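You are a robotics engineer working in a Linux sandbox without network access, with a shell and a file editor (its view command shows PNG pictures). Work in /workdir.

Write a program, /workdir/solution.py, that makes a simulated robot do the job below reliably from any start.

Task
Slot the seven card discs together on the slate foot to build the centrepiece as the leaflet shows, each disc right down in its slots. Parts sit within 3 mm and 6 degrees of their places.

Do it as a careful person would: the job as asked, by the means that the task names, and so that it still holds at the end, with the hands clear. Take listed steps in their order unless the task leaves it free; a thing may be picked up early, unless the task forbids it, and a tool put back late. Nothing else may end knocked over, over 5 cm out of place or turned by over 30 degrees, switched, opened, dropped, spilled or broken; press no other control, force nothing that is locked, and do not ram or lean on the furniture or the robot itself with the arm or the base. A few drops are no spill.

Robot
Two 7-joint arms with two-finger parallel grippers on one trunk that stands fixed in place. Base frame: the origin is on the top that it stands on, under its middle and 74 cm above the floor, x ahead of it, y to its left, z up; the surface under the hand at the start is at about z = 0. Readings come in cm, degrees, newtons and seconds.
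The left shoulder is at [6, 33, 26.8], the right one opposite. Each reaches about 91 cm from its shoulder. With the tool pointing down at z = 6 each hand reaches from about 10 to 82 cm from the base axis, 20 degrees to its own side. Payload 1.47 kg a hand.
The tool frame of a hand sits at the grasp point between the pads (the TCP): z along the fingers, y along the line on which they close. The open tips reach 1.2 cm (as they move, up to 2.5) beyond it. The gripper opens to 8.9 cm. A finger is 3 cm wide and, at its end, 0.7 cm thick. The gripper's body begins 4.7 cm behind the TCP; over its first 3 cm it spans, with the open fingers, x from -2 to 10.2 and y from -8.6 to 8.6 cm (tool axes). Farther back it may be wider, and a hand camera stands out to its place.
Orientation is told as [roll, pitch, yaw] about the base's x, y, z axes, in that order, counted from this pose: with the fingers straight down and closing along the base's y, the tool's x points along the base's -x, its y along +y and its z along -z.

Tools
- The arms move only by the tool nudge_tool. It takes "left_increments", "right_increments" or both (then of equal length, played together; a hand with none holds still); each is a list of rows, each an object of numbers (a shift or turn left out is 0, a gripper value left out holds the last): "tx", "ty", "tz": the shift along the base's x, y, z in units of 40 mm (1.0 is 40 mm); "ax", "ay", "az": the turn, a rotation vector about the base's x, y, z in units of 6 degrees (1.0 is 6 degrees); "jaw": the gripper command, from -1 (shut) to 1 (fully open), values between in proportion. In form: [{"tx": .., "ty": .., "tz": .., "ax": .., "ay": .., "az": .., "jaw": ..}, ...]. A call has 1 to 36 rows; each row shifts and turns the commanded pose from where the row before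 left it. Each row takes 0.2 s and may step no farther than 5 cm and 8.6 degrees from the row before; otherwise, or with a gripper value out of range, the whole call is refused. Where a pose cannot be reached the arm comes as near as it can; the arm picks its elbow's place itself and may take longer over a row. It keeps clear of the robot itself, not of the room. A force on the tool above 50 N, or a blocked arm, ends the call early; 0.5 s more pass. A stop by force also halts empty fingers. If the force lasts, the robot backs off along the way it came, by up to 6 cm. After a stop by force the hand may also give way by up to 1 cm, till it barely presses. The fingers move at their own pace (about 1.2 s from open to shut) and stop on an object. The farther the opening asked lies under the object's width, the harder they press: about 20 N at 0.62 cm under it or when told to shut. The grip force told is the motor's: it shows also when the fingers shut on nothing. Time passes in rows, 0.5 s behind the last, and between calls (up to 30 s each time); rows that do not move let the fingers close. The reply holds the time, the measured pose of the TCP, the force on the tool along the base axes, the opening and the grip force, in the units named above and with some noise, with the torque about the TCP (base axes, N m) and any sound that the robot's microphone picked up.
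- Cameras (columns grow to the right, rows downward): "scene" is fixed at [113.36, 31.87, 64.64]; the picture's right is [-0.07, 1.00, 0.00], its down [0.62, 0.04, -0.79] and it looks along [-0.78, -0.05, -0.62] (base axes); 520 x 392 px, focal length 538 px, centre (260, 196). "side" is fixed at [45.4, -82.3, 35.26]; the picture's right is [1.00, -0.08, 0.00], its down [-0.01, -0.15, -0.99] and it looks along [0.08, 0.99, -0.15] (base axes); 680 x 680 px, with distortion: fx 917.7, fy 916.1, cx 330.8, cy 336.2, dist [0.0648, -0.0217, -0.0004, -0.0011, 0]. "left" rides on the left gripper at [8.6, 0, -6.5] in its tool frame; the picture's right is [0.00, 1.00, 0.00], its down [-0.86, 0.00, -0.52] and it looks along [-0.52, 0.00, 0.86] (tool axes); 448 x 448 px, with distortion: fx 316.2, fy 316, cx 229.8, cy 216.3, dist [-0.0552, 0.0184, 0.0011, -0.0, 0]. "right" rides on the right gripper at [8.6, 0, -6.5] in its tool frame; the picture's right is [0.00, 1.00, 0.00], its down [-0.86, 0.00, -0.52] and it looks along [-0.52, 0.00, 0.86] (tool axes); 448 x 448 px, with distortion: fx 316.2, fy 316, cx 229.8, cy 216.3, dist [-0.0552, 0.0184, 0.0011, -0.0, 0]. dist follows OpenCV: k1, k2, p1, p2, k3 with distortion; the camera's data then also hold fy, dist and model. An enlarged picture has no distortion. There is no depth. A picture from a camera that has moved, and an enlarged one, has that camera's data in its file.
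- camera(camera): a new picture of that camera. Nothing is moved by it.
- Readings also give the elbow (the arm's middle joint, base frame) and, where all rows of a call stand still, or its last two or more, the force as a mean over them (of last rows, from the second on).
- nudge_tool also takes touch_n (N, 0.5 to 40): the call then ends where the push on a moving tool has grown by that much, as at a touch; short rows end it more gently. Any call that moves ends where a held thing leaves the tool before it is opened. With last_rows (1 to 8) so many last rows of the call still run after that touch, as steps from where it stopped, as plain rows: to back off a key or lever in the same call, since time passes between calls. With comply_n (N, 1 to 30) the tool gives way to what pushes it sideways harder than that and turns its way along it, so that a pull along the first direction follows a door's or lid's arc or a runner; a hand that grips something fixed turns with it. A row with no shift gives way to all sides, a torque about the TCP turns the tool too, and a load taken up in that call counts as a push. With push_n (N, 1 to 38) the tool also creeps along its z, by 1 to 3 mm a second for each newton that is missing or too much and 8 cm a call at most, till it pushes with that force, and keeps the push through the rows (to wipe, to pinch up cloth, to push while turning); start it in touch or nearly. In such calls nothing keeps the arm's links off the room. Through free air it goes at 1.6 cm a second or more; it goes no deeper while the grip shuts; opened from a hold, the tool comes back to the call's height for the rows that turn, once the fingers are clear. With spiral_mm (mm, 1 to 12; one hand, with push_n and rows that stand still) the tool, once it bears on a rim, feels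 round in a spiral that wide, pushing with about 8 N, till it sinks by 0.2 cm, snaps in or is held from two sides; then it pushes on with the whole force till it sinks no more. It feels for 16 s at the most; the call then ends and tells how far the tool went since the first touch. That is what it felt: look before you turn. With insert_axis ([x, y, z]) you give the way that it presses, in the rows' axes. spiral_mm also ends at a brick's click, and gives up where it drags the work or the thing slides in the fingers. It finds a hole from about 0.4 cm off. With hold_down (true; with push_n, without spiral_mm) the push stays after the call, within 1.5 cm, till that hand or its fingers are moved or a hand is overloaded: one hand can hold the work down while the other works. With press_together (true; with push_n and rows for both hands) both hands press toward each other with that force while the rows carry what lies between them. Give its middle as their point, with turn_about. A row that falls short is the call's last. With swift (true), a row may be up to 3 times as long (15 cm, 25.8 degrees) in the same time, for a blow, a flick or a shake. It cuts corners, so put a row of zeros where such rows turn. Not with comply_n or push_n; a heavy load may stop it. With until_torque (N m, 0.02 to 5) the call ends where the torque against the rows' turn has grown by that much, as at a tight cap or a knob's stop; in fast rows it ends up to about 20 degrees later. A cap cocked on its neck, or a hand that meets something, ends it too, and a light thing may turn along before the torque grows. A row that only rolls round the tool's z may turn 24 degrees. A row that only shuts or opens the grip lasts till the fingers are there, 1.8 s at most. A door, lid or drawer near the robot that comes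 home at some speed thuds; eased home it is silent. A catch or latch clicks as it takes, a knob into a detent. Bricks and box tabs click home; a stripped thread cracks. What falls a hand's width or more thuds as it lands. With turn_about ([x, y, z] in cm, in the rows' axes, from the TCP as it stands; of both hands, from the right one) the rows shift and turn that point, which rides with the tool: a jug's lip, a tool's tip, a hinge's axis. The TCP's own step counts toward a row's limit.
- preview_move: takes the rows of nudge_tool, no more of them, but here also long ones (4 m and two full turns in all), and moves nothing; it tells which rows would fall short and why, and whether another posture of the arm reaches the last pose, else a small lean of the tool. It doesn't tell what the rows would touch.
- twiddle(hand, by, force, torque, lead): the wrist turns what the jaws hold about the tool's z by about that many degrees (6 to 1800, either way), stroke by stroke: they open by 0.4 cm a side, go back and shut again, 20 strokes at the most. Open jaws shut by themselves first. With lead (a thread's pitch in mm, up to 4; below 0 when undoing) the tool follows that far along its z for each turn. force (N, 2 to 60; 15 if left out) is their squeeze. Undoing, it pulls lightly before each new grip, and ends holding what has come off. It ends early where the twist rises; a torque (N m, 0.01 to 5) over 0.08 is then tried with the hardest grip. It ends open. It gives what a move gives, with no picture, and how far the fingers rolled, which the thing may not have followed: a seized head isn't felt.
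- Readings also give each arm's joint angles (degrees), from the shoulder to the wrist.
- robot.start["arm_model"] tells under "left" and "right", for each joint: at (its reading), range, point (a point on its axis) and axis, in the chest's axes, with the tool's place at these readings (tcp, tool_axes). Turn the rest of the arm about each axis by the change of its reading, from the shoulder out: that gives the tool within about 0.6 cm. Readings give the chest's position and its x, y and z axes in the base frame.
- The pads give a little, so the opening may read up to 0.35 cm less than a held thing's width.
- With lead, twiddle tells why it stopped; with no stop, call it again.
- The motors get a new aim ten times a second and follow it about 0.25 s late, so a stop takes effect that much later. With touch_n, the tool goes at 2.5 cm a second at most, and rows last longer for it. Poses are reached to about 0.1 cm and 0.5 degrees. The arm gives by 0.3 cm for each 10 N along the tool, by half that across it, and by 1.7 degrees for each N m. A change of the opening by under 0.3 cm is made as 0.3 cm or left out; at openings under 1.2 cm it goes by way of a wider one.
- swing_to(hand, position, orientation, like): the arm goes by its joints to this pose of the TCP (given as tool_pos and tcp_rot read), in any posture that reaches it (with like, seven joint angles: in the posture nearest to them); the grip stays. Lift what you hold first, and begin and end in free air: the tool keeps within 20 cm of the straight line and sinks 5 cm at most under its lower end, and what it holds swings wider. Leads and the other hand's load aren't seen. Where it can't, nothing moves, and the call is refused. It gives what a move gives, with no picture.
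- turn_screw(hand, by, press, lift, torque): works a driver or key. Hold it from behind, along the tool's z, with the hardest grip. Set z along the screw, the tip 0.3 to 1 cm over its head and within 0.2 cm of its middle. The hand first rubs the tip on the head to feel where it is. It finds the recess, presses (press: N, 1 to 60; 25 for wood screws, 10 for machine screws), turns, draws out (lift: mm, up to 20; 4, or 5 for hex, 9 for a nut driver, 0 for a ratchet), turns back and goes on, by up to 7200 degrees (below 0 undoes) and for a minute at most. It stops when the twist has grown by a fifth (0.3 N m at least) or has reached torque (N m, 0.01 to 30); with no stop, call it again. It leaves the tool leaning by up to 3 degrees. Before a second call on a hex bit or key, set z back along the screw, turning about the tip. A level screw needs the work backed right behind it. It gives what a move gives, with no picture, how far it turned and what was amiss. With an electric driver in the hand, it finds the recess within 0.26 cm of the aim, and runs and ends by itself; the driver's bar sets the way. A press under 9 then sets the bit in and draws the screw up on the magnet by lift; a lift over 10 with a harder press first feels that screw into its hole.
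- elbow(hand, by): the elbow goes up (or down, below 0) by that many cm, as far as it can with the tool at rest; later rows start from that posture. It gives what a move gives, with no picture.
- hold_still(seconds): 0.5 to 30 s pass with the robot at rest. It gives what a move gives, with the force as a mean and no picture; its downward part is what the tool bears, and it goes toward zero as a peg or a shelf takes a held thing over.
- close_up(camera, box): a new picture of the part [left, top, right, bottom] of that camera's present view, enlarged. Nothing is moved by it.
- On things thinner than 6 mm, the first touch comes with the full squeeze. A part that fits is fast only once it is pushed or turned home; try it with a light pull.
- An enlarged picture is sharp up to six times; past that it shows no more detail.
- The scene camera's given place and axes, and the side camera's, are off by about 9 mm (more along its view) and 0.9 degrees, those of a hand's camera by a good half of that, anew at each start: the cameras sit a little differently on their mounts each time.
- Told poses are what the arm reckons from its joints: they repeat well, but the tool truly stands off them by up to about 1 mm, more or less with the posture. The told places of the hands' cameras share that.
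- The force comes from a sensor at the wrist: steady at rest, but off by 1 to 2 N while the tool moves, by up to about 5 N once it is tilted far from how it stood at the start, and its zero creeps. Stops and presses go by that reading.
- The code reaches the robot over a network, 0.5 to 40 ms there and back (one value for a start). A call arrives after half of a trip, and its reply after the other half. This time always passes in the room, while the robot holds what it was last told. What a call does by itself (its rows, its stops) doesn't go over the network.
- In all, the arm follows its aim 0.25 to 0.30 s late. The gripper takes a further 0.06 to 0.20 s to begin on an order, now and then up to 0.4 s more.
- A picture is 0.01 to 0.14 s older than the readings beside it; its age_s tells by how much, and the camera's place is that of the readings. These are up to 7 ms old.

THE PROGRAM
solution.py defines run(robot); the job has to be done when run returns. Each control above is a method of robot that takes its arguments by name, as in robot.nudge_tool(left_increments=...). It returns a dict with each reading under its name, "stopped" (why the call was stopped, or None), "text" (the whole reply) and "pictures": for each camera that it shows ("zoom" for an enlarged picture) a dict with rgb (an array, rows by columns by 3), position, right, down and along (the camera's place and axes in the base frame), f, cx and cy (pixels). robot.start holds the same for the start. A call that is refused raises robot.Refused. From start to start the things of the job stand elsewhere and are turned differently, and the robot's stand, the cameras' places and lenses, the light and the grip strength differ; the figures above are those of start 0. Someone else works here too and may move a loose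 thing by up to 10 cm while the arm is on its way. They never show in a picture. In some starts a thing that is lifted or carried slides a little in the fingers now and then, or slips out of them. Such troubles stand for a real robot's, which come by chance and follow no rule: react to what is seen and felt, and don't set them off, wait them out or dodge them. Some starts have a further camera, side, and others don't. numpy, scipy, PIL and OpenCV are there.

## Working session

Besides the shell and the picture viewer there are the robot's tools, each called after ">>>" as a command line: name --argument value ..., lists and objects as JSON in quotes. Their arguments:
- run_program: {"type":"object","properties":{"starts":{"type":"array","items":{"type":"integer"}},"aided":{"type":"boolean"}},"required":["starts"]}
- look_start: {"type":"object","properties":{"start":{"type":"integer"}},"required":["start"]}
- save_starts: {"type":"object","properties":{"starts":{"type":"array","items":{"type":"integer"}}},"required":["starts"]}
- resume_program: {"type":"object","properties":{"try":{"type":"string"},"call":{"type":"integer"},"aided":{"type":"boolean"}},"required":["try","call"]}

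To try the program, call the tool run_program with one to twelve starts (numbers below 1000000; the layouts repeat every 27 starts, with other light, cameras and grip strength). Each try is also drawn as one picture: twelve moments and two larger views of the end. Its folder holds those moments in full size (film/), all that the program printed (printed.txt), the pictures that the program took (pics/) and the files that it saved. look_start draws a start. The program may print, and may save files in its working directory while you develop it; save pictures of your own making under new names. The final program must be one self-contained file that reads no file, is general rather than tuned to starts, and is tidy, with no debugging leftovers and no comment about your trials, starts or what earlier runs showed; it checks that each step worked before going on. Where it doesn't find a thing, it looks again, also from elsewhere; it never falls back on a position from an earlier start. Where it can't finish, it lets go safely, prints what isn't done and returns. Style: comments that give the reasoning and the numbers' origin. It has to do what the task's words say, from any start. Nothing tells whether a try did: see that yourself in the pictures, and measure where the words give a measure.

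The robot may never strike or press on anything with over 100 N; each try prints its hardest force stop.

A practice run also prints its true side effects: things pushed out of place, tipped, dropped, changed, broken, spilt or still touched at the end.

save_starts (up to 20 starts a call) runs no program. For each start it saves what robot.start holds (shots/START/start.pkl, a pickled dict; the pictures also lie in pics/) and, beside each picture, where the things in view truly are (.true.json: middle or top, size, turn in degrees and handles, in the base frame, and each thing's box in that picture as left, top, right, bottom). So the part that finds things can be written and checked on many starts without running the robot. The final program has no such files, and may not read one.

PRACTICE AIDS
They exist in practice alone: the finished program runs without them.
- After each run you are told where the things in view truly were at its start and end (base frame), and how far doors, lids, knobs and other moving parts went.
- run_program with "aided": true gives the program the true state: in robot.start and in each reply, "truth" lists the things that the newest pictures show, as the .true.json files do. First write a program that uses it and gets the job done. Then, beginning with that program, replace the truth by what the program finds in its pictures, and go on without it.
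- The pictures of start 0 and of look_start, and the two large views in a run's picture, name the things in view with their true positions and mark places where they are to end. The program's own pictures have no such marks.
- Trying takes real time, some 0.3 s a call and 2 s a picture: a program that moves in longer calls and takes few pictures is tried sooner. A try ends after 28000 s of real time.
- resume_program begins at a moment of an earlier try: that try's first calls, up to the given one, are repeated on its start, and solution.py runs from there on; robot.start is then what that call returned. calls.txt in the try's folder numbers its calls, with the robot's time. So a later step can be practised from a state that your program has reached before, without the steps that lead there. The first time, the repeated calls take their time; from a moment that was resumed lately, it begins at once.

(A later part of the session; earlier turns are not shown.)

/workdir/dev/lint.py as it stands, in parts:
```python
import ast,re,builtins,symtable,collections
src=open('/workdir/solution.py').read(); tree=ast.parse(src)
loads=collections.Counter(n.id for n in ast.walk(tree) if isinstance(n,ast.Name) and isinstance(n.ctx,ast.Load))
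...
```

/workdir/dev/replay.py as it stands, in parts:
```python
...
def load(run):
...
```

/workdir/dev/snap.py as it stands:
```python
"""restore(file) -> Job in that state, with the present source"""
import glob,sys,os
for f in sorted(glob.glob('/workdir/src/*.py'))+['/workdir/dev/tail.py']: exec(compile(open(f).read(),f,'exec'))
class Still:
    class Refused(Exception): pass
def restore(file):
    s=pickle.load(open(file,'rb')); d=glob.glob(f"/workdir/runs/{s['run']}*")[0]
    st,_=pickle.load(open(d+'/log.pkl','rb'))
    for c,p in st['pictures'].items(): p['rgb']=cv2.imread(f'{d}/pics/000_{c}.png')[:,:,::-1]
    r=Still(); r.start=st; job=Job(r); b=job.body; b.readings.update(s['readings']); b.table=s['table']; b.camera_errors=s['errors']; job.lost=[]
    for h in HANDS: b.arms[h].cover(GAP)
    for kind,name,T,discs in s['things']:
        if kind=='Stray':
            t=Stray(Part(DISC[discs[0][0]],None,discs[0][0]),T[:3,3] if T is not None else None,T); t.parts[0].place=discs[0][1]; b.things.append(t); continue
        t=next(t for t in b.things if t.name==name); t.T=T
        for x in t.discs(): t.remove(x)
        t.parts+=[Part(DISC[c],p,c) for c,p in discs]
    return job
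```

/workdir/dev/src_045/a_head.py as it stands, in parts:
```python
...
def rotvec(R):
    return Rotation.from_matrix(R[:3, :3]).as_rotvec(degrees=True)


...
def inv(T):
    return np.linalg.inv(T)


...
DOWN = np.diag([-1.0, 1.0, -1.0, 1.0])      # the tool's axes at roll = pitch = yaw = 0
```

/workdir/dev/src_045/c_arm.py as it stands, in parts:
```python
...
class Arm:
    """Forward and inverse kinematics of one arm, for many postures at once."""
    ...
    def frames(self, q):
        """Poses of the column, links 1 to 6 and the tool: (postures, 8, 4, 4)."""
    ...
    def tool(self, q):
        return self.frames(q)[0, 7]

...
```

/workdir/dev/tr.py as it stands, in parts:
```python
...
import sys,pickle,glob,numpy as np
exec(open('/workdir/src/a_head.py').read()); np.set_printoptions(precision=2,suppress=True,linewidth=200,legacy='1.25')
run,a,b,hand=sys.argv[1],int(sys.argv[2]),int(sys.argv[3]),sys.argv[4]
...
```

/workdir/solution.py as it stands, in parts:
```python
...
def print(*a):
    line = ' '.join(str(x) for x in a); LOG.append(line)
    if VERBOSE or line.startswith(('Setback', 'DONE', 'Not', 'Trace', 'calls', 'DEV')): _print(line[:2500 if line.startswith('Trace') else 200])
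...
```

```bash
cd /workdir; cat dev/t_sing.py; echo ------; cat dev/t_feat.py; echo -----; cat dev/tail.py; echo; ls runs | tail -30
```

```text
exec(open('/workdir/dev/t_ref.py').read().split("if __name__")[0])
np.set_printoptions(precision=0)
def sing(arm,q,L=30):
    F=arm.frames(q)[:,7]; J=np.zeros((len(q),6,7))
    for j in range(7):
        d=np.zeros(7); d[j]=0.01; G=arm.frames(q+d)[:,7]
        J[:,:3,j]=(G[:,:3,3]-F[:,:3,3])/np.radians(0.01)/100
        J[:,3:,j]=Rotation.from_matrix(G[:,:3,:3]@F[:,:3,:3].transpose(0,2,1)).as_rotvec()/np.radians(0.01)
    s=np.linalg.svd(J,compute_uv=False); return s[:,-1], s.prod(1)
rows=[]
for d in sorted(glob.glob('/workdir/runs/0[345]*/log.pkl')):
    st,L=pickle.load(open(d,'rb')); R=dict(st)
    if '/050' in d: R.update({'left_joint angles':[54.0, 5.0, 15.2, 110.5, 110.7, -39.9, 98.0],'right_joint angles':[90.2, -5.4, -89.9, 90.0, -0.5, 95.0, 0.4]})
    for i,(n,k,r) in enumerate(L):
        if n=='swing_to':
            h=k['hand']; a=np.array(R[h+'_joint angles']); b=np.array(k['like'])
            if min(a[5],b[5])<20:
                s,m=sing(arms[h],np.linspace(a,b,21)); x=stats(h,a,b,np.array(R[other(h)+'_joint angles']))
                rows.append((s.min(),m.min(),isinstance(r,str),d[14:25],i+1,h[0],a,b,x,R[h+'_grip_force']>2))
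        if not isinstance(r,str): R.update(r)
for r in sorted(rows,key=lambda r:r[0]): _print(f'{r[0]:.3f} {r[1]:.4f}','REF' if r[2] else 'ok ',*r[3:8],'load'*r[9],' '.join(f'{k}={r[8][k]:.0f}' for k in('bow','gap','turn','t0','t1','tmax')))
------
exec(open('/workdir/dev/t_ref.py').read().split("if __name__")[0])
np.set_printoptions(precision=0)
from scipy.spatial.transform import Slerp
rows=[]
for d in sorted(glob.glob('/workdir/runs/0[345]*/log.pkl')):
    st,L=pickle.load(open(d,'rb')); R=dict(st)
    if '/050' in d: R.update({'left_joint angles':[54.0, 5.0, 15.2, 110.5, 110.7, -39.9, 98.0],'right_joint angles':[90.2, -5.4, -89.9, 90.0, -0.5, 95.0, 0.4]})
    for i,(n,k,r) in enumerate(L):
        if n=='swing_to':
            h=k['hand']; a=np.array(R[h+'_joint angles']); b=np.array(k['like']); load=R[h+'_grip_force']>2 and R[h+'_gripper_width']>0.1
            if load:
                F=arms[h].frames(np.linspace(a,b,21))[:,7]; Rs=F[:,:3,:3]
                tip=np.degrees(np.arccos(np.clip((Rs@Rs[0].T)[:,2,2],-1,1))); tip1=np.degrees(np.arccos(np.clip((Rs@Rs[-1].T)[:,2,2],-1,1)))
                sl=Slerp([0,1],Rotation.from_matrix(Rs[[0,-1]]))(np.linspace(0,1,21)).as_matrix()
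                dev=max(apart(x,y) for x,y in zip(Rs,sl))
                up=np.degrees(np.arccos(np.clip(np.sum(Rs[:,2]*sl[:,2],1),-1,1))).max()
                tl=np.degrees(np.arccos(np.clip(-Rs[:,2,2],-1,1)))
                rows.append((isinstance(r,str),d[14:25],i+1,h[0],a,b,dict(ex=tip.max()-tip[-1],ex1=tip1.max()-tip1[0],tipend=tip[-1],dev=dev,up=up,tex=tl.max()-max(tl[0],tl[-1]),turn=apart(F[0],F[-1]),travel=np.abs(b-a).max(),j6=min(a[5],b[5]),j5=max(abs(a[4]),abs(b[4])),d5=abs(a[4]-b[4]))))
        if not isinstance(r,str): R.update(r)
_print(len(rows),sum(r[0] for r in rows))
for k in rows[0][6]:
    ok=np.array([r[6][k] for r in rows if not r[0]]); bad=np.array([r[6][k] for r in rows if r[0]])
    _print(k,'ok',np.percentile(ok,[0,1,50,90,99,100]),'ref',np.percentile(bad,[0,10,50,90,100]))
for r in rows:
    if r[0] or r[6]['dev']>20 or r[6]['ex']>10: _print('REF' if r[0] else 'ok ',*r[1:6],' '.join(f'{k}={v:.0f}' for k,v in r[6].items() if k not in('j5','j6','d5','travel')))
-----


# ---- development only
import pickle, traceback, os, time
np.set_printoptions(precision=2, suppress=True, linewidth=170, legacy='1.25')
SHOTS = []
VERBOSE = os.environ.get('DRAW') or os.environ.get('V')
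_print = print
LOG = []
def print(*a):
    line = ' '.join(str(x) for x in a); LOG.append(line)
    if VERBOSE or line.startswith(('Setback', 'DONE', 'Not', 'Trace', 'calls', 'DEV')): _print(line[:2500 if line.startswith('Trace') else 200])
def draw(view,parts,others=(),scale=1.5):
    im=cv2.resize(view.rgb[:,:,::-1],None,fx=scale,fy=scale,interpolation=cv2.INTER_CUBIC)
    for i,(plate,T) in enumerate(parts):
        pts,n=view.edges(plate,T,[*parts[:i],*parts[i+1:],*others])
        px=view.project(carry(T,pts)); o,w=view.nearest_edge(px,n,2)
        for p,oo,ww in zip(px,o,w):
            cv2.circle(im,tuple(np.rint(((p+0.5)*scale-0.5)*8).astype(int)),7,(0,255,0) if ww>0.1 and abs(oo)<1.3 else (0,0,255),-1,cv2.LINE_AA,3)
    return im
def debug(tag, fit, T, more=""):
    n=len(SHOTS); SHOTS.append(tag)
    print(f"[{n}]", tag, T[:3, 3], np.round(angles(T), 1), "support", [round(float(fit.support(view=k)), 2) for k in range(len(fit.views))], len(fit.weights), more)
    if os.environ.get('DRAW'):
        im=np.hstack([cv2.resize(draw(v, fit.parts(fit.x), fit.others),(672,672)) for v in fit.views])
        cv2.putText(im,f"{n} {tag}",(5,22),0,0.8,(0,255,255),2)
        cv2.imwrite(f"/workdir/view/dbg_{n:03d}.jpg", im)
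def debug_trace(trace, T):
    n=len(SHOTS); SHOTS.append('trace'); print(f"[{n}] trace")
    if os.environ.get('DRAW'):
        g=cv2.cvtColor(((trace.gain+1)*127).astype(np.uint8),cv2.COLOR_GRAY2BGR)
        for p in trace.view.project(carry(T, ring(RADIUS, 60))): cv2.circle(g,tuple(np.clip(np.rint(p),-99,999).astype(int)),1,(0,0,255),-1)
        im=cv2.resize(np.hstack([trace.view.rgb[:,:,::-1],g]),(1344,672)); cv2.putText(im,f"{n} trace",(5,22),0,0.8,(0,255,255),2)
        cv2.imwrite(f"/workdir/view/dbg_{n:03d}.jpg", im)
class Recorder:
    def __init__(s, robot):
        s.robot, s.start, s.Refused, s.log = robot, robot.start, robot.Refused, []
    def __getattr__(s, name):
        def call(**k):
            try:
                r = getattr(s.robot, name)(**k)
            except s.Refused as e:
                s.log.append((name, k, str(e))); print("   REFUSED", name, e); raise
            q = dict(r); q['pictures'] = {c: {a: b for a, b in p.items() if a != 'rgb'} for c, p in r.get('pictures', {}).items()}
            s.log.append((name, k, q))
            if r.get('stopped') and not k.get('touch_n'): print("   STOPPED", len(s.log), name, r['stopped'])
            if name == 'swing_to':
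                d = np.array(r[k['hand'] + '_joint angles']) - k['like']
                if np.abs(d).max() > 12: print("   swing off", len(s.log), np.round(k['like']), d.round())
            return r
        return call
_run = run
def run(robot):
    rec = Recorder(robot); t0 = time.process_time()
    _take_in = Job.take_in
    def take_in(self, trouble):
        if not isinstance(trouble, Trouble): print(traceback.format_exc())
        print("DEV at call", len(rec.log), self.body.readings['time']); _take_in(self, trouble)
    Job.take_in = take_in
    if DROPS: install_drops(rec)
    try:
        resume(rec).build() if RESTORE else _run(rec)
    except Exception:
        print(traceback.format_exc())
    finally:
        st = dict(robot.start); st['pictures'] = {c: {a: b for a, b in p.items() if a != 'rgb'} for c, p in st['pictures'].items()}
        pickle.dump((st, rec.log), open('log.pkl', 'wb'))
        print("calls", len(rec.log), "cpu", round(time.process_time() - t0))
        open('full.txt', 'w').write('\n'.join(LOG) + '\n')
DROPS = RESTORE = False
def resume(rec):
    import base64, zlib
    st, s = pickle.loads(zlib.decompress(base64.b64decode(RESTORE))); now = rec.start; rec.start = st
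    job = Job(rec); b = job.body; b.readings.update(now); b.table = s['table']; b.camera_errors = s['errors']; job.lost = []
    for h in HANDS: b.arms[h].cover(GAP)
    for kind, name, T, discs in s['things']:
        if kind == 'Stray':
            t = Stray(Part(DISC[discs[0][0]], None, discs[0][0]), T[:3, 3], T); t.parts[0].place = discs[0][1]; b.things.append(t); continue
        t = next(t for t in b.things if t.name == name); t.T = T
        for x in t.discs(): t.remove(x)
        t.parts += [Part(DISC[c], p, c) for c, p in discs]
        for x in t.discs(): job.looks[x] = [{c: 100 * (c != x.colour) for c in CARDS}]
    goal, step = len(job.tower.discs()) + 1, job.step
    job.step = lambda: (len(job.tower.discs()) < goal or job.tower.unchecked()) and step()
    return job
def install_drops(rec):
    rng = np.random.default_rng(int(abs(hash(rec.start['pictures']['scene']['rgb'].sum())) % 2**31))
    state = {'mode': None, 'done': []}
    def drop(body, hand):
        _print("DEV drop", state['mode'], body.load.disc.colour, (body.tool(hand) @ body.load.place)[:3, 3], "call", len(rec.log)); LOG.append("DEV drop " + state['mode'])
        state['mode'] = None
        rec.nudge_tool(**{hand + "_increments": [{"jaw": 2 * 0.9 / 8.9 - 1}]})
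        body.call("nudge_tool", **{hand + "_increments": [{"jaw": -1.0}]})
    _lift_off, _swing, _lower = Job.lift_off, Body.swing, Job.lower
    def lift_off(self):
        load = self.body.load
        if load.disc not in state['done'] and not load.by_rim:
            state['done'].append(load.disc); state['mode'] = rng.choice(DROPS)
        if state['mode'] == 'rack':
            self.body.move(load.hand, pose(*rng.normal(0, 0.15, 2), rng.uniform(2.5, 8)) @ self.body.tool(load.hand)); drop(self.body, load.hand)
        _lift_off(self)
    def swing(self, hand, goal):
        if state['mode'] == 'swing' and self.load and self.load.hand == hand:
            q = self.planner(hand).way(self.joints(hand), goal)[0]
            q = self.joints(hand) + (q - self.joints(hand)) * rng.uniform(0.2, 0.85)
            _swing(self, hand, q); drop(self, hand)
        _swing(self, hand, goal)
    def lower(self, berth, touch):
        if state['mode'] == 'tower':
            self.body.move(self.body.load.hand, pose(*rng.normal(0, 0.3, 2), rng.uniform(0, 4)) @ self.body.tool(self.body.load.hand)); drop(self.body, self.body.load.hand)
        return _lower(self, berth, touch)
    Job.lift_off, Body.swing, Job.lower = lift_off, swing, lower

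040_start22
040_start23
040_start25
040_start6
040_start7
041_start15
041_start20
041_start24
041_start4
042_start4
043_start4
044_start15
045_start4
046_start100
046_start101
046_start102
046_start103
046_start104
046_start105
046_start106
046_start107
046_start108
046_start109
046_start110
046_start111
047_start106
047_start109
048_start106
049_start106
050_start106
```

```bash
cd /workdir; python3 dev/t_feat.py 2>&1 | cut -c1-230 | head -90; grep -h REFUSED runs/050_start106/full.txt | sort | uniq -c | sort -rn | head
```

```text
815 72
ex ok [ 0.  0.  0.  1.  8. 19.] ref [ 0.  0.  0.  7. 56.]
ex1 ok [ 0.  0.  0.  1.  9. 27.] ref [ 0.  0.  0. 17. 44.]
tipend ok [  0.   0.   2.  52.  92. 126.] ref [  0.   2.  67.  94. 127.]
dev ok [  0.   0.   1.   9. 179. 180.] ref [  0.   1.  13. 175. 180.]
up ok [ 0.  0.  1.  8. 34. 80.] ref [ 0.  1. 11. 42. 95.]
tex ok [ 0.  0.  0.  0.  6. 19.] ref [ 0.  0.  0.  6. 15.]
turn ok [  0.   0.  43. 119. 170. 180.] ref [  0.  18. 102. 166. 175.]
travel ok [  0.   5.  51. 109. 204. 247.] ref [ 11.  43.  90. 200. 273.]
j6 ok [-40.   1.  59.  95. 120. 151.] ref [-40. -22.   4.  96. 102.]
j5 ok [  0.   0.   6.  55. 131. 165.] ref [  0.  16.  66. 111. 150.]
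d5 ok [  0.   0.   5.  42.  85. 146.] ref [  0.   7.  53.  91. 150.]
ok  030_start1/ 98 l [  92.   11.    4.  116.   -3.   52. -132.] [ 61. -23.  12. 119.   5.  84.  92.] ex=1 ex1=0 tipend=2 dev=180 up=2 tex=0 turn=110
REF 030_start26 158 l [ 77.  22.   2. 116.   4.  10.  -7.] [115.  -8. -36. 104.  -0.  90.  88.] ex=0 ex1=0 tipend=38 dev=6 up=5 tex=0 turn=98
ok  030_start26 236 l [  99.  -40.    0.  110.   -1.  108. -144.] [ 78. -18.   1.  97.   0. 101.  62.] ex=0 ex1=0 tipend=2 dev=180 up=2 tex=0 turn=135
REF 031_start13 127 r [ 18. -14.  11. 135.  71. 107. -54.] [ 73. -10.   0. 141.   2.  50.  66.] ex=3 ex1=0 tipend=81 dev=31 up=30 tex=0 turn=100
REF 031_start13 128 r [ 18. -14.  11. 135.  71. 107. -54.] [ 74.  -9.  -1. 117.   2.  73.  67.] ex=2 ex1=0 tipend=81 dev=30 up=28 tex=0 turn=99
REF 031_start13 130 r [ 14. -16.  13. 131.  73. 110. -50.] [ 73. -10.   0. 141.   2.  50.  66.] ex=3 ex1=0 tipend=81 dev=31 up=30 tex=0 turn=100
ok  031_start13 362 l [  55.   11.   23.  128. -149.   14.  150.] [ 74.   4.   1. 104. -58.  81.  47.] ex=0 ex1=0 tipend=47 dev=30 up=30 tex=19 turn=69
REF 031_start19 308 r [-35. -22.   1. 157.   4.  45. 113.] [-21. -66.  -9. 165.  47. 102. -88.] ex=0 ex1=13 tipend=62 dev=172 up=66 tex=0 turn=148
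ok  031_start25 578 l [127. -48.   3. 143. -69. 108. -89.] [ 74. -22.   1. 116.  -2.  86.  88.] ex=10 ex1=0 tipend=76 dev=172 up=71 tex=0 turn=147
ok  031_start6/ 147 r [ 34.   6.  12. 138. 122.  62. -45.] [ 53.  -6.   6. 136. -11.  49.  25.] ex=0 ex1=0 tipend=93 dev=22 up=19 tex=0 turn=103
ok  031_start6/ 148 r [ 48.  -6.  11. 136. -10.  49.  24.] [  70.    5.    6.  144. -142.   65.  112.] ex=0 ex1=0 tipend=82 dev=28 up=22 tex=0 turn=94
ok  031_start6/ 163 l [  8.  13. -15.  98.  28. 123.  63.] [ -2.  -3.  -2. 128.   0.  55. -72.] ex=4 ex1=0 tipend=58 dev=21 up=16 tex=0 turn=143
REF 031_start6/ 336 r [  67.    8.   -0.  144. -150.   69. -100.] [ 56.   5.   1. 132.  -0.  43.  57.] ex=28 ex1=0 tipend=94 dev=175 up=88 tex=0 turn=105
ok  031_start6/ 338 r [  63.   -0.    1.  130. -105.   78.  -52.] [ 56.   5.   1. 132.  -0.  43.  57.] ex=4 ex1=0 tipend=94 dev=32 up=19 tex=0 turn=177
REF 031_start6/ 686 r [  48.   35.   17.   74.  -15.   52. -159.] [ 41.  -1.   7. 131.  49.  46. 114.] ex=21 ex1=38 tipend=20 dev=176 up=48 tex=0 turn=41
ok  031_start6/ 687 r [  48.   35.   17.   74.  -15.   52. -159.] [  1. -22.  35. 121.  40.  80.  18.] ex=12 ex1=15 tipend=28 dev=179 up=47 tex=0 turn=138
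ok  032_start10 162 l [ -13.   11.    3.  120.   -5.   34. -155.] [ -7.  14.   0. 110.  45. 123.  47.] ex=0 ex1=27 tipend=64 dev=171 up=77 tex=0 turn=161
ok  032_start10 397 r [ 66.  19.   1. 101.   3.  62. -62.] [ 53.   2.   3. 102.  13.  56. 114.] ex=0 ex1=3 tipend=22 dev=180 up=22 tex=0 turn=171
ok  032_start10 773 r [ 57.  -4.  11. 102.   3.  84. -65.] [ 25.  36.   3. 102.  80.  83.  71.] ex=0 ex1=11 tipend=82 dev=179 up=80 tex=0 turn=151
ok  032_start13 133 r [ 23. -10.  -1. 157.  77. 103. -24.] [ 60.  -7.   1.  79.  13. 116.  61.] ex=0 ex1=0 tipend=86 dev=28 up=15 tex=0 turn=86
REF 032_start16 98 r [ 51.  -0.  18. 121.  -2.  39. 100.] [  45.    8.   -0.  153.  147.   75. -122.] ex=0 ex1=17 tipend=78 dev=60 up=44 tex=0 turn=88
ok  032_start16 100 r [ 50.  -3.  18. 114.  -1.  48.  99.] [  45.   -8.    3.  152.  145.   62. -113.] ex=0 ex1=10 tipend=78 dev=52 up=35 tex=0 turn=88
REF 035_start16 66 r [ 49.   8.   5. 111.  42.  60.  92.] [  57.    4.    1.  111.  -19.   35. -114.] ex=41 ex1=37 tipend=14 dev=178 up=56 tex=0 turn=112
REF 037_start17 100 r [ 67.   3.  18. 141. -26.   5.  28.] [ 69. -23.   0. 121.  15.  76. -65.] ex=5 ex1=0 tipend=16 dev=17 up=13 tex=0 turn=52
ok  037_start22 232 l [ 36. -16.   5.  93.  -0. 102.  73.] [  4.  22. -39. 118.  40. 113. -33.] ex=0 ex1=0 tipend=71 dev=28 up=24 tex=0 turn=72
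ok  038_start1/ 68 l [  69.   10.    3.   92.    2.   97. -123.] [76. 37.  0. 77. -0. 66. 97.] ex=6 ex1=0 tipend=19 dev=180 up=21 tex=0 turn=144
REF 038_start1/ 102 l [ 52.  16.  17.  92. -74.   4.  -3.] [70. 27.  1. 90. 17. 64. 84.] ex=5 ex1=0 tipend=75 dev=17 up=17 tex=0 turn=172
REF 038_start1/ 103 l [ 52.  16.  17.  92. -74.   4.  -3.] [69. 24.  1. 80. 16. 75. 87.] ex=5 ex1=0 tipend=75 dev=17 up=17 tex=0 turn=172
REF 038_start1/ 104 l [ 52.  16.  17.  92. -74.   4.  -3.] [70. 28.  0. 73. 16. 79. 88.] ex=5 ex1=1 tipend=76 dev=18 up=18 tex=0 turn=173
REF 038_start1/ 238 l [  76.   22.    1.   96.  -21.   67. -138.] [76. 35. -1. 68.  1. 77. 96.] ex=7 ex1=0 tipend=19 dev=179 up=21 tex=0 turn=116
REF 038_start1/ 240 l [  75.   19.    2.   88.  -20.   78. -142.] [76. 35. -1. 68.  1. 77. 96.] ex=6 ex1=0 tipend=19 dev=180 up=20 tex=0 turn=116
ok  038_start12 124 r [  -4.   -4.   -7.  134.   -1.   50. -151.] [ -2. -49.   0. 163.  -2.  66.  96.] ex=0 ex1=0 tipend=2 dev=180 up=1 tex=0 turn=123
ok  038_start23 157 l [ 84.   8.   1. 126.   4.  30. 167.] [ 78.  -5.  -1. 123.  -5.  77. -17.] ex=15 ex1=14 tipend=2 dev=179 up=17 tex=0 turn=179
ok  038_start25 192 l [ 86. -39. -12. 146.  -2.  29.  99.] [ 79.   3.   6. 122. -26.  64. -62.] ex=19 ex1=7 tipend=43 dev=179 up=66 tex=0 turn=168
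ok  038_start25 301 r [-17.  -9.   9. 128.  27.  81.  47.] [  21.   -1.    8.  130.   66.  113. -100.] ex=0 ex1=0 tipend=112 dev=24 up=15 tex=0 turn=170
ok  038_start25 317 l [118. -74.  -2. 171. -72.  72. 128.] [ 72.  -2.   4. 121.  -0.  59.   4.] ex=2 ex1=0 tipend=68 dev=24 up=23 tex=0 turn=90
ok  039_start20 194 l [  1. -34.  39. 118.  23.  88. 119.] [ 71.  -3.   4.  60.   0. 123. -22.] ex=2 ex1=3 tipend=2 dev=175 up=6 tex=3 turn=179
ok  039_start22 297 l [ 37. -10.   5. 147.  -1.  42.  74.] [-12.   1.  43. 106. 109.  -1. -74.] ex=0 ex1=0 tipend=71 dev=26 up=19 tex=0 turn=76
REF 039_start22 298 l [  9.   1.  21. 106. 108.  -1. -74.] [-21. -23.  24. 133.  10.  69. -42.] ex=0 ex1=1 tipend=73 dev=23 up=19 tex=1 turn=84
REF 039_start22 299 l [  9.   1.  21. 106. 108.  -1. -74.] [20. 22.  1. 30.  9. 56. 26.] ex=15 ex1=15 tipend=0 dev=24 up=15 tex=15 turn=0
REF 039_start22 300 l [  9.   1.  21. 106. 108.  -1. -74.] [-16. -13.  24. 100.  42.  67. -53.] ex=0 ex1=2 tipend=37 dev=17 up=15 tex=6 turn=59
REF 039_start22 301 l [  9.   1.  21. 106. 108.  -1. -74.] [  7.  -9.  10. 105.  34.  37. -24.] ex=0 ex1=1 tipend=24 dev=11 up=9 tex=3 turn=30
REF 039_start22 302 l [  9.   1.  21. 106. 108.  -1. -74.] [-13. -11.  24. 101.  51.  58. -56.] ex=0 ex1=0 tipend=30 dev=12 up=12 tex=6 turn=52
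REF 039_start22 303 l [  9.   1.  21. 106. 108.  -1. -74.] [23.  9.  1. 69. 28. 29.  6.] ex=7 ex1=4 tipend=3 dev=11 up=9 tex=7 turn=9
REF 039_start22 304 l [  9.   1.  21. 106. 108.  -1. -74.] [ 4.  5. 10. 70.  9. 61. -0.] ex=0 ex1=5 tipend=32 dev=24 up=16 tex=7 turn=33
REF 039_start25 158 r [ 78.   2.  -2. 125.   3.  53.  80.] [  42.   17.   -1.  109.   58.  123. -108.] ex=0 ex1=18 tipend=90 dev=48 up=42 tex=0 turn=159
REF 039_start25 159 r [ 78.   2.  -2. 125.   3.  53.  80.] [ 40.  12.   1. 104.  63. 129. -97.] ex=0 ex1=18 tipend=90 dev=45 up=42 tex=0 turn=159
REF 039_start25 160 r [ 78.   2.  -2. 125.   3.  53.  80.] [ 39.   8.  -0.  93.  75. 135. -78.] ex=0 ex1=17 tipend=90 dev=42 up=41 tex=0 turn=159
REF 039_start25 161 r [ 78.   2.  -2. 125.   3.  53.  80.] [ 32.   4.   6.  97.  74. 136. -80.] ex=0 ex1=18 tipend=90 dev=43 up=42 tex=0 turn=159
REF 039_start25 162 r [ 78.   2.  -2. 125.   3.  53.  80.] [ 48.   9. -14.  73.  98. 141. -50.] ex=0 ex1=18 tipend=90 dev=42 up=42 tex=0 turn=159
ok  039_start25 163 r [ 78.   2.  -2. 125.   3.  53.  80.] [ 52.   4.  -1. 105.  42. 115. -39.] ex=0 ex1=3 tipend=60 dev=20 up=20 tex=0 turn=109
REF 040_start1/ 67 l [  82.   -8.  -16.  110.  -20.   63. -141.] [ 59.  12.  15. 115.  66.  -1. -96.] ex=0 ex1=0 tipend=75 dev=15 up=9 tex=0 turn=126
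ok  040_start1/ 69 l [  84.   -0.  -14.  110.  -14.   78. -148.] [76. 37.  1. 77. -1. 66. 97.] ex=8 ex1=0 tipend=16 dev=179 up=20 tex=0 turn=118
REF 040_start1/ 305 l [  12.   19.  107.   91.   16.   55. -112.] [ 89.  -3. -17. 124.   3.  84. -40.] ex=0 ex1=0 tipend=75 dev=13 up=12 tex=0 turn=129
REF 040_start1/ 306 l [  12.   19.  107.   91.   16.   55. -112.] [ 82.  19.   8.  98.  14.  96. 110.] ex=56 ex1=44 tipend=25 dev=180 up=79 tex=0 turn=112
REF 040_start1/ 308 l [ 15.  44.  78. 112.  21.  85. -35.] [ 55.  31.  20.  65.  28. 118. 104.] ex=0 ex1=0 tipend=113 dev=9 up=8 tex=0 turn=153
ok  040_start23 176 l [ 75.   8.  11. 126.   3.  30. 168.] [ 77.  -5.   1. 123.  -5.  77. -17.] ex=16 ex1=14 tipend=2 dev=179 up=17 tex=0 turn=179
REF 040_start23 288 r [ 39.   8.  47. 101. -12. 102.   0.] [-27.  48. 132. 107. -35. 107. -68.] ex=3 ex1=2 tipend=29 dev=17 up=17 tex=3 turn=90
REF 040_start23 289 r [ 39.   8.  47. 101. -12. 102.   0.] [ -1.  30. 101.  92. -25. 112. -51.] ex=0 ex1=0 tipend=31 dev=6 up=6 tex=1 turn=66
REF 040_start23 290 r [ 39.   8.  47. 101. -12. 102.   0.] [  1.  30. 100.  99. -25. 110. -41.] ex=0 ex1=0 tipend=28 dev=5 up=5 tex=2 turn=60
REF 040_start23 291 r [ 39.   8.  47. 101. -12. 102.   0.] [-24.  52. 132. 108. -39. 109. -65.] ex=3 ex1=4 tipend=28 dev=18 up=18 tex=4 turn=89
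ok  040_start25 213 r [-46. -40.  11.  49.  14. 144.  44.] [-148.  -81.   13.  136.  -45.  120.   92.] ex=0 ex1=2 tipend=25 dev=176 up=19 tex=0 turn=161
REF 040_start25 337 r [ 69.  10.  14. 124.  -3.  48.  -0.] [-21. -38.  48.  95.  29. 110.  11.] ex=5 ex1=5 tipend=2 dev=9 up=7 tex=5 turn=66
ok  041_start15 324 r [-27. -12.  -1. 165.  52. 102. -35.] [ 49. -38. -17. 121. -22.  90.  74.] ex=1 ex1=0 tipend=90 dev=40 up=33 tex=0 turn=94
ok  041_start20 138 r [ 71.  -8.   2.  80. -14. 135. -80.] [  -7.  -15.    7.  141.   45.  118. -136.] ex=0 ex1=0 tipend=91 dev=26 up=22 tex=0 turn=96
ok  041_start20 155 l [ -25.   57.  140.  142. -119.   93.  -76.] [ 15.  18.  64. 125. -56.  89. -11.] ex=0 ex1=0 tipend=37 dev=25 up=22 tex=0 turn=89
ok  041_start20 429 l [ 60. -22.   2. 151.  -0.  52. 147.] [ 85. -27.  -0. 133. -13.  56. -80.] ex=0 ex1=5 tipend=22 dev=179 up=21 tex=0 turn=106
ok  041_start20 532 l [ 142.  -84.  -61.  166.  -60.   91. -145.] [ 81.  -2.  -7. 115.  -0.  67.  67.] ex=7 ex1=7 tipend=1 dev=173 up=8 tex=7 turn=92
ok  041_start24 126 r [ 19.   2.  34. 148.  88.  72. -60.] [ 63. -10.  -1. 109.  15.  89.  56.] ex=0 ex1=0 tipend=75 dev=23 up=14 tex=0 turn=80
ok  041_start24 232 r [ -1.  -4.   9. 162.  66. 100. -72.] [ 17. -14.  32. 138.  28.  80.  32.] ex=0 ex1=0 tipend=90 dev=21 up=17 tex=0 turn=90
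ok  041_start24 323 r [ 67. -12.   7. 141.  14.  54. -67.] [  1.   6.  45.  80.  83. 121. -76.] ex=0 ex1=0 tipend=76 dev=20 up=16 tex=0 turn=78
REF 041_start24 792 l [ 75.   7.   5.  74.  -0.  99. 117.] [ 80.  27.  -1.  55.   0.  98. 117.] ex=0 ex1=0 tipend=0 dev=1 up=0 tex=0 turn=0
REF 041_start24 794 l [ 75.   7.   5.  74.  -0.  99. 117.] [ 80.  27.  -1.  55.   0.  98. 117.] ex=0 ex1=0 tipend=0 dev=0 up=0 tex=0 turn=0
REF 041_start24 796 l [ 75.   4.   5.  76.  -0.  99. 117.] [ 80.  27.  -1.  55.   0.  98. 117.] ex=0 ex1=0 tipend=0 dev=1 up=1 tex=0 turn=0
REF 041_start24 818 l [ 47. -36.  -5.  92.  -8. 123.  69.] [ 85.  25.   0.  59.  -0.  96. 132.] ex=0 ex1=0 tipend=4 dev=2 up=2 tex=0 turn=18
REF 041_start24 820 l [ 53. -10.   6.  57.  -2. 132.  96.] [ 85.  25.   0.  59.  -0.  96. 132.] ex=0 ex1=0 tipend=3 dev=1 up=1 tex=0 turn=9
REF 041_start24 822 l [ 74.  15.   4.  58.  -1. 107. 122.] [ 85.  25.   0.  59.  -0.  96. 132.] ex=0 ex1=0 tipend=0 dev=0 up=0 tex=0 turn=3
ok  041_start24 894 r [ 20.  -5.   2. 122.  21. 116. 148.] [ 74.   8.   2. 115. -10.  92. -14.] ex=0 ex1=0 tipend=81 dev=176 up=55 tex=0 turn=163
     28    REFUSED swing_to it found no way there; nothing moved
```

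```bash
cd /workdir; cat dev/t_ref.py; cat runs/046_start106/printed.txt | head -50; sed -n 135,175p runs/046_start106/calls.txt | cut -c1-260
```

```text
exec(open('/workdir/dev/snap.py').read())
np.set_printoptions(precision=0)
st0,_=pickle.load(open('/workdir/runs/047_start106/log.pkl','rb'))
arms={h:Arm(st0['arm_model'][h],st0['chest position']) for h in HANDS}
for a in arms.values(): a.cover(GAP)
def stats(hand,a,b,qo):
    arm=arms[hand]; o=arms[other(hand)]
    pl=Planner(arm,[],np.vstack([TRUNK_BALLS,np.c_[o.centres(qo)[0],o.radii]]),ConvexHull(circles([(0,0,0,200)])),0,3,[])
    q=np.linspace(a,b,41); F=arm.frames(q)[:,7]; tool=F[:,:3,3]
    u=unit(tool[-1]-tool[0]); d=tool-tool[0]; s=np.clip(d@u,0,np.linalg.norm(tool[-1]-tool[0]))
    turn_=apart(F[0],F[-1]); swept=sum(apart(F[i],F[i+1]) for i in range(40))
    tl=[tilt(T) for T in F]
    return dict(bow=np.linalg.norm(tool-np.linspace(tool[0],tool[-1],41),axis=1).max(),off=np.linalg.norm(d-s[:,None]*u,axis=1).max(),len=np.linalg.norm(tool[-1]-tool[0]),sag=min(tool[0,2],tool[-1,2])-tool[:,2].min(),gap=pl.clearance(q).min(),turn=turn_,swept=swept,t0=tl[0],t1=tl[-1],tmax=max(tl))
if __name__=='__main__':
  for run in sys.argv[1:]:
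    st,L=pickle.load(open(glob.glob(f'/workdir/runs/{run}*')[0]+'/log.pkl','rb')); R=dict(st0); R.update(st)
    if run.startswith('050'): R.update({'left_joint angles':[54.0, 5.0, 15.2, 110.5, 110.7, -39.9, 98.0],'right_joint angles':[90.2, -5.4, -89.9, 90.0, -0.5, 95.0, 0.4]})
    for i,(n,k,r) in enumerate(L[:int(os.environ.get('N',60))]):
        if n=='swing_to':
            h=k['hand']; a=np.array(R[h+'_joint angles'])
            _print(i+1,'REF' if isinstance(r,str) else 'ok ',h[0],a,np.array(k['like']),' '.join(f'{x}={v:.0f}' for x,v in stats(h,a,np.array(k['like']),np.array(R[other(h)+'_joint angles'])).items()))
        if not isinstance(r,str): R.update(r)
Setback: no clear way for the arm
Setback: no hand can get to a place to look from
Setback: no hand can get to a place to look from
Setback: no hand can get to a place to look from
Setback: the left arm found no way
Setback: no hand can get to a place to look from
Setback: no hand can get to a place to look from
Setback: no hand can get to a place to look from
Setback: the left arm found no way
Setback: no hand can get to a place to look from
Setback: no hand can get to a place to look from
Setback: no hand can get to a place to look from
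Setback: the left arm found no way
Setback: no hand can get to a place to look from
Setback: no hand can get to a place to look from
Setback: no hand can get to a place to look from
Setback: the left arm found no way
Setback: no hand can get to a place to look from
Setback: no hand can get to a place to look from
Setback: no hand can get to a place to look from
Setback: the left arm found no way
Setback: no hand can get to a place to look from
Setback: no hand can get to a place to look from
Setback: no hand can get to a place to look from
Setback: the left arm found no way
Setback: no hand can get to a place to look from
Setback: no hand can get to a place to look from
Setback: no hand can get to a place to look from
Setback: the left arm found no way
Setback: no hand can get to a place to look from
Setback: no hand can get to a place to look from
All seven discs are down in their slots.
135 191.2 s nudge_tool
136 192.4 s nudge_tool
137 193.9 s hold_still
138 195.3 s nudge_tool
139 196.6 s nudge_tool
140 197.8 s nudge_tool
141 199.1 s swing_to
142 201.8 s swing_to
143 205.2 s swing_to
144 207.8 s swing_to
145 229.6 s swing_to
146 234.1 s swing_to
147 236.0 s swing_to
148 242.2 s swing_to
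149 244.3 s swing_to
150 250.9 s swing_to
151 272.8 s swing_to
152 277.0 s swing_to
153 290.9 s swing_to
154 295.2 s swing_to
155 296.4 s swing_to
156 299.7 s swing_to
157 302.0 s swing_to
158 310.9 s swing_to
159 342.0 s swing_to
160 355.8 s swing_to
161 358.9 s swing_to
162 360.5 s swing_to
163 361.6 s hold_still
164 361.6 s close_up
165 364.1 s swing_to
166 366.2 s swing_to
167 367.6 s swing_to
168 368.6 s hold_still
169 368.7 s close_up
170 370.2 s swing_to
171 371.2 s hold_still
172 371.2 s close_up
173 373.5 s swing_to
174 374.5 s hold_still
175 374.6 s close_up
```

```bash
cd /workdir; cat > dev/exp1.py <<'EOF'
np.set_printoptions(precision=0, suppress=True, linewidth=170)
def run(robot):
    arm = Arm(ARM, (0, 0, 26.8))
    q0 = np.array(robot.start['left_joint angles']); print('start', q0, robot.start['left_grip_force'], robot.start['left_gripper_width'])
    def sw(q, tag):
        T = arm.tool(np.array(q, float)); o = Rotation.from_matrix((T @ DOWN)[:3, :3]).as_euler("xyz", degrees=True)
        try:
            r = robot.swing_to(hand='left', position=T[:3, 3].tolist(), orientation=o.tolist(), like=list(map(float, q)))
            print(tag, 'ok', np.array(q), np.array(r['left_joint angles']), r['stopped'], r['time']); return True
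        except robot.Refused as e:
            print(tag, 'REF', np.array(q), e); return False
    odd = np.array([54.0, 5.0, 15.2, 110.5, 110.7, -39.9, 98.0])
    sw(odd, 'in')
    if sw(q0, 'back'): sw(odd, 'in')
    for j, d in ((5, 10), (5, 30), (5, 60), (5, 90), (4, -30), (4, -90), (0, 10), (1, -10), (6, -40)):
        q = odd.copy(); q[j] += d
        if sw(q, f'j{j+1}{d:+}'):
            if not sw(odd, ' ret'): 
                sw(q0, ' home'); sw(odd, ' in')
EOF
python3 - <<'EOF'
import pickle
st,_=pickle.load(open('/workdir/runs/047_start106/log.pkl','rb'))
s=open('/workdir/src/a_head.py').read()+open('/workdir/src/b_shapes.py').read()+open('/workdir/src/c_arm.py').read()
s+='\nARM = '+repr(st['arm_model']['left'])+'\n'+open('/workdir/dev/exp1.py').read()
open('/workdir/solution.py','w').write(s)
print(st['chest position'])
EOF
python3 -c "import solution"
```

```text
[-0.01, -0.03, 26.79]
```

>>> resume_program --try "046_start106" --call 143 --aided true

```text
start 106: the program ran to its end; ended at 226 s after 19 calls; force stops 0; side effects: cp white1 is still touched; picture: runs/051_start106/film.png
truly, at the start (base frame, cm): slate foot middle [19.6, -11.4, 2.8], turned -71.0 degrees; slotted disc middle [17.3, 13.0, 4.2], turned -95.0 degrees; slotted disc middle [27.9, -24.7, 4.2], turned -64.0 degrees; slotted disc middle [22.7, 12.5, 4.2], turned -95.0 degrees; slotted disc middle [18.0, -29.5, 4.2], turned -64.0 degrees; slotted disc middle [11.8, 13.5, 4.2], turned -95.0 degrees; slotted disc middle [23.0, -27.1, 4.2], turned -64.0 degrees; slotted disc middle [28.2, 12.1, 4.2], turned -95.0 degrees; leaflet middle [53.1, -3.9, 13.3], turned -89.0 degrees; disc rack middle [23.0, -27.2, 0.8], turned -64.0 degrees; disc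 rack middle [20.0, 12.7, 0.8], turned -95.0 degrees
truly, at the end (base frame, cm): slate foot middle [19.6, -11.4, 2.8], turned -71.0 degrees; slotted disc middle [19.0, -9.5, 5.6], turned -161.0 degrees; slotted disc middle [20.3, -13.3, 5.6], turned 20.0 degrees; slotted disc middle [45.6, -8.6, 32.9], turned 165.0 degrees; slotted disc middle [18.0, -29.5, 4.2], turned -64.0 degrees; slotted disc middle [11.8, 13.5, 4.2], turned -95.0 degrees; slotted disc middle [23.0, -27.1, 4.2], turned -64.0 degrees; slotted disc middle [28.2, 12.1, 4.2], turned -95.0 degrees; leaflet middle [53.1, -3.9, 13.3], turned -89.0 degrees; disc rack middle [23.0, -27.2, 0.8], turned -64.0 degrees
start [ 54.   5.  15. 110. 111. -40.  98.] 23.5 0.23
in ok [ 54.   5.  15. 110. 111. -40.  98.] [ 54.   5.  15. 110. 111. -40.  98.] None 204.8
back ok [ 54.   5.  15. 110. 111. -40.  98.] [ 54.   5.  15. 110. 111. -40.  98.] None 205.6
in ok [ 54.   5.  15. 110. 111. -40.  98.] [ 54.   5.  15. 110. 111. -40.  98.] None 206.3
j6+10 ok [ 54.   5.  15. 110. 111. -30.  98.] [ 54.   5.  16. 110. 110. -30.  98.] None 207.2
 ret ok [ 54.   5.  15. 110. 111. -40.  98.] [ 54.   5.  16. 111. 110. -40.  98.] None 208.3
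j6+30 ok [ 54.   5.  15. 110. 111. -10.  98.] [ 54.   5.  16. 111. 108. -10. 101.] None 209.7
 ret ok [ 54.   5.  15. 110. 111. -40.  98.] [ 52.   5.  17. 111. 111. -40.  98.] None 211.0
j6+60 REF [ 54.   5.  15. 110. 111.  20.  98.] it found no way there; nothing moved
j6+90 REF [ 54.   5.  15. 110. 111.  50.  98.] it found no way there; nothing moved
j5-30 ok [ 54.   5.  15. 110.  81. -40.  98.] [ 53.   5.  16. 110.  80. -40.  98.] None 212.4
 ret ok [ 54.   5.  15. 110. 111. -40.  98.] [ 52.   5.  18. 111. 110. -40.  99.] None 213.8
j5-90 ok [ 54.   5.  15. 110.  21. -40.  98.] [ 49.   5.  21. 110.  22. -40.  96.] None 216.7
 ret ok [ 54.   5.  15. 110. 111. -40.  98.] [ 50.   5.  19. 110. 111. -40.  98.] None 219.6
j1+10 ok [ 64.   5.  15. 110. 111. -40.  98.] [ 55.   6.  25. 110. 110. -41.  98.] None 220.5
 ret ok [ 54.   5.  15. 110. 111. -40.  98.] [ 49.   5.  20. 110. 111. -40.  98.] None 221.5
j2-10 ok [ 54.  -5.  15. 110. 111. -40.  98.] [ 49.  -5.  20. 110. 112. -39.  97.] None 222.4
 ret ok [ 54.   5.  15. 110. 111. -40.  98.] [ 48.   5.  21. 110. 110. -40.  98.] None 223.4
j7-40 ok [ 54.   5.  15. 110. 111. -40.  58.] [ 47.   5.  22. 111. 110. -40.  59.] None 224.9
 ret ok [ 54.   5.  15. 110. 111. -40.  98.] [ 48.   5.  21. 111. 110. -40.  98.] None 226.4
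```

```bash
cd /workdir; cat > dev/exp1.py <<'EOF'
np.set_printoptions(precision=0, suppress=True, linewidth=170)
def run(robot):
    arm = Arm(ARM, (0, 0, 26.8)); R = dict(robot.start)
    J = lambda: np.array(R['left_joint angles'])
    def sw(q, tag):
        T = arm.tool(np.array(q, float)); o = Rotation.from_matrix((T @ DOWN)[:3, :3]).as_euler("xyz", degrees=True)
        try:
            r = robot.swing_to(hand='left', position=T[:3, 3].tolist(), orientation=o.tolist(), like=list(map(float, q))); R.update(r)
            print(tag, 'ok', np.array(q), J(), r['stopped'], r['time']); return True
        except robot.Refused as e:
            print(tag, 'REF', np.array(q), e); return False
    def creep(q):
        F = arm.frames(np.linspace(J(), q, 2 + int(np.abs(q - J()).max() / 3)))[:, 7]
        rows = [dict(zip(("tx", "ty", "tz", "ax", "ay", "az"), np.r_[(b - a)[:3, 3] / 4, rotvec(b @ inv(a)) / 6].tolist())) for a, b in zip(F, F[1:])]
        r = robot.nudge_tool(left_increments=rows[:36]); R.update(r)
        print('creep', q, J(), r['stopped'], r['time'], len(rows), r['text'][:150])
    odd = np.array([54.0, 5.0, 15.2, 110.5, 110.7, -39.9, 98.0])
    for j6 in (-5, 0, 5, 10, 15):
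        q = odd.copy(); q[5] = j6
        if sw(q, f'j6={j6}'):
            q = J(); q[5] = 60; 
            if sw(q, ' on to 60'): print('free'); break
            sw(odd, ' ret')
    if J()[5] > 0: 
        sw(odd, 'in') or creep(odd)
    q = odd.copy(); q[5] = 45
    creep(q)
    sw(odd, 'in') or creep(odd)
    q = odd.copy(); q[4] = 10
    sw(q, 'j5')
    q[5] = 60
    sw(q, 'j6')
    sw(odd, 'in') or creep(odd)
    creep(np.array([60, 0, 5, 110, 20, 50, 90.]))
EOF
python3 - <<'EOF'
import pickle
st,_=pickle.load(open('/workdir/runs/047_start106/log.pkl','rb'))
s=open('/workdir/src/a_head.py').read()+open('/workdir/src/b_shapes.py').read()+open('/workdir/src/c_arm.py').read()
s+='\nARM = '+repr(st['arm_model']['left'])+'\n'+open('/workdir/dev/exp1.py').read()
open('/workdir/solution.py','w').write(s)
EOF
python3 -c "import solution"
```

```text
(no output)
```

>>> resume_program --try "046_start106" --call 143 --aided true

```text
start 106: the program ran to its end; ended at 247 s after 19 calls; force stops 0; side effects: cp white1 is still touched; picture: runs/052_start106/film.png
truly, at the start (base frame, cm): slate foot middle [19.6, -11.4, 2.8], turned -71.0 degrees; slotted disc middle [17.3, 13.0, 4.2], turned -95.0 degrees; slotted disc middle [27.9, -24.7, 4.2], turned -64.0 degrees; slotted disc middle [22.7, 12.5, 4.2], turned -95.0 degrees; slotted disc middle [18.0, -29.5, 4.2], turned -64.0 degrees; slotted disc middle [11.8, 13.5, 4.2], turned -95.0 degrees; slotted disc middle [23.0, -27.1, 4.2], turned -64.0 degrees; slotted disc middle [28.2, 12.1, 4.2], turned -95.0 degrees; leaflet middle [53.1, -3.9, 13.3], turned -89.0 degrees; disc rack middle [23.0, -27.2, 0.8], turned -64.0 degrees; disc rack middle [20.0, 12.7, 0.8], turned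 -95.0 degrees
truly, at the end (base frame, cm): slate foot middle [19.6, -11.4, 2.8], turned -71.0 degrees; slotted disc middle [19.0, -9.5, 5.6], turned -161.0 degrees; slotted disc middle [20.3, -13.3, 5.6], turned 20.0 degrees; slotted disc middle [25.7, -20.6, 28.9], turned 40.0 degrees; slotted disc middle [18.0, -29.5, 4.2], turned -64.0 degrees; slotted disc middle [11.8, 13.5, 4.2], turned -95.0 degrees; slotted disc middle [23.0, -27.1, 4.2], turned -64.0 degrees; slotted disc middle [28.2, 12.1, 4.2], turned -95.0 degrees; disc rack middle [23.0, -27.2, 0.8], turned -64.0 degrees; leaflet middle [53.1, -3.9, 13.3], turned -89.0 degrees
j6=-5 ok [ 54.   5.  15. 110. 111.  -5.  98.] [ 54.   5.  16. 110. 111.  -5.  98.] None 205.3
 on to 60 REF [ 54.   5.  16. 110. 111.  60.  98.] it found no way there; nothing moved
 ret ok [ 54.   5.  15. 110. 111. -40.  98.] [ 55.   5.  14. 110. 112. -40.  97.] None 206.8
j6=0 ok [ 54.   5.  15. 110. 111.   0.  98.] [ 51.   5.  18. 110. 112.  -0.  97.] None 208.3
 on to 60 REF [ 51.   5.  18. 110. 112.  60.  97.] it found no way there; nothing moved
 ret ok [ 54.   5.  15. 110. 111. -40.  98.] [ 51.   5.  18. 110. 111. -40.  98.] None 209.9
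j6=5 ok [ 54.   5.  15. 110. 111.   5.  98.] [ 49.   5.  21. 110. 111.   4.  97.] None 211.5
 on to 60 REF [ 49.   5.  21. 110. 111.  60.  97.] it found no way there; nothing moved
 ret ok [ 54.   5.  15. 110. 111. -40.  98.] [ 51.   5.  18. 111. 110. -40.  98.] None 213.2
j6=10 REF [ 54.   5.  15. 110. 111.  10.  98.] it found no way there; nothing moved
j6=15 REF [ 54.   5.  15. 110. 111.  15.  98.] it found no way there; nothing moved
creep [ 54.   5.  15. 110. 111.  45.  98.] [ 50.   5.  19. 110. 111.  45.  98.] None 219.6 29 time: 219.6
left_tool_pos: [18.67, -31.27, 42.27]
left_tcp_rot: [-84.9, -48.8, -24.8]
left_ft_force: [-0.7, 1.1, -1.9]
left_moment: [-0.33, 0.13, 0.17
in REF [ 54.   5.  15. 110. 111. -40.  98.] it found no way there; nothing moved
creep [ 54.   5.  15. 110. 111. -40.  98.] [ 52.   5.  17. 111. 110. -40.  98.] None 226.0 29 time: 226.0
left_tool_pos: [43.37, -7.69, 34.43]
left_tcp_rot: [-10.7, -56.1, -11.6]
left_ft_force: [0.1, 0.8, -1.0]
left_moment: [-0.1, -0.08, -0.08]
j5 ok [ 54.   5.  15. 110.  10. -40.  98.] [ 48.   5.  22. 110.  10. -40.  97.] None 229.4
j6 ok [ 54.   5.  15. 110.  10.  60.  98.] [ 49.   5.  20. 110.   9.  60.  98.] None 232.8
in REF [ 54.   5.  15. 110. 111. -40.  98.] it found no way there; nothing moved
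creep [ 54.   5.  15. 110. 111. -40.  98.] [ 45.   5.  24. 111. 110. -41.  99.] None 240.2 34 time: 240.2
left_tool_pos: [43.35, -7.78, 34.44]
left_tcp_rot: [-10.6, -56.2, -12.0]
left_ft_force: [-0.2, 0.7, -1.1]
left_moment: [-0.1, -0.11, -0.07
creep [ 60.   0.   5. 110.  20.  50.  90.] [ 43.  -0.  21. 110.  20.  50.  90.] None 247.1 31 time: 247.1
left_tool_pos: [25.39, -19.63, 31.9]
left_tcp_rot: [18.7, -18.9, -147.5]
left_ft_force: [-0.5, 0.6, -0.6]
left_moment: [-0.14, -0.03, 0.03
```

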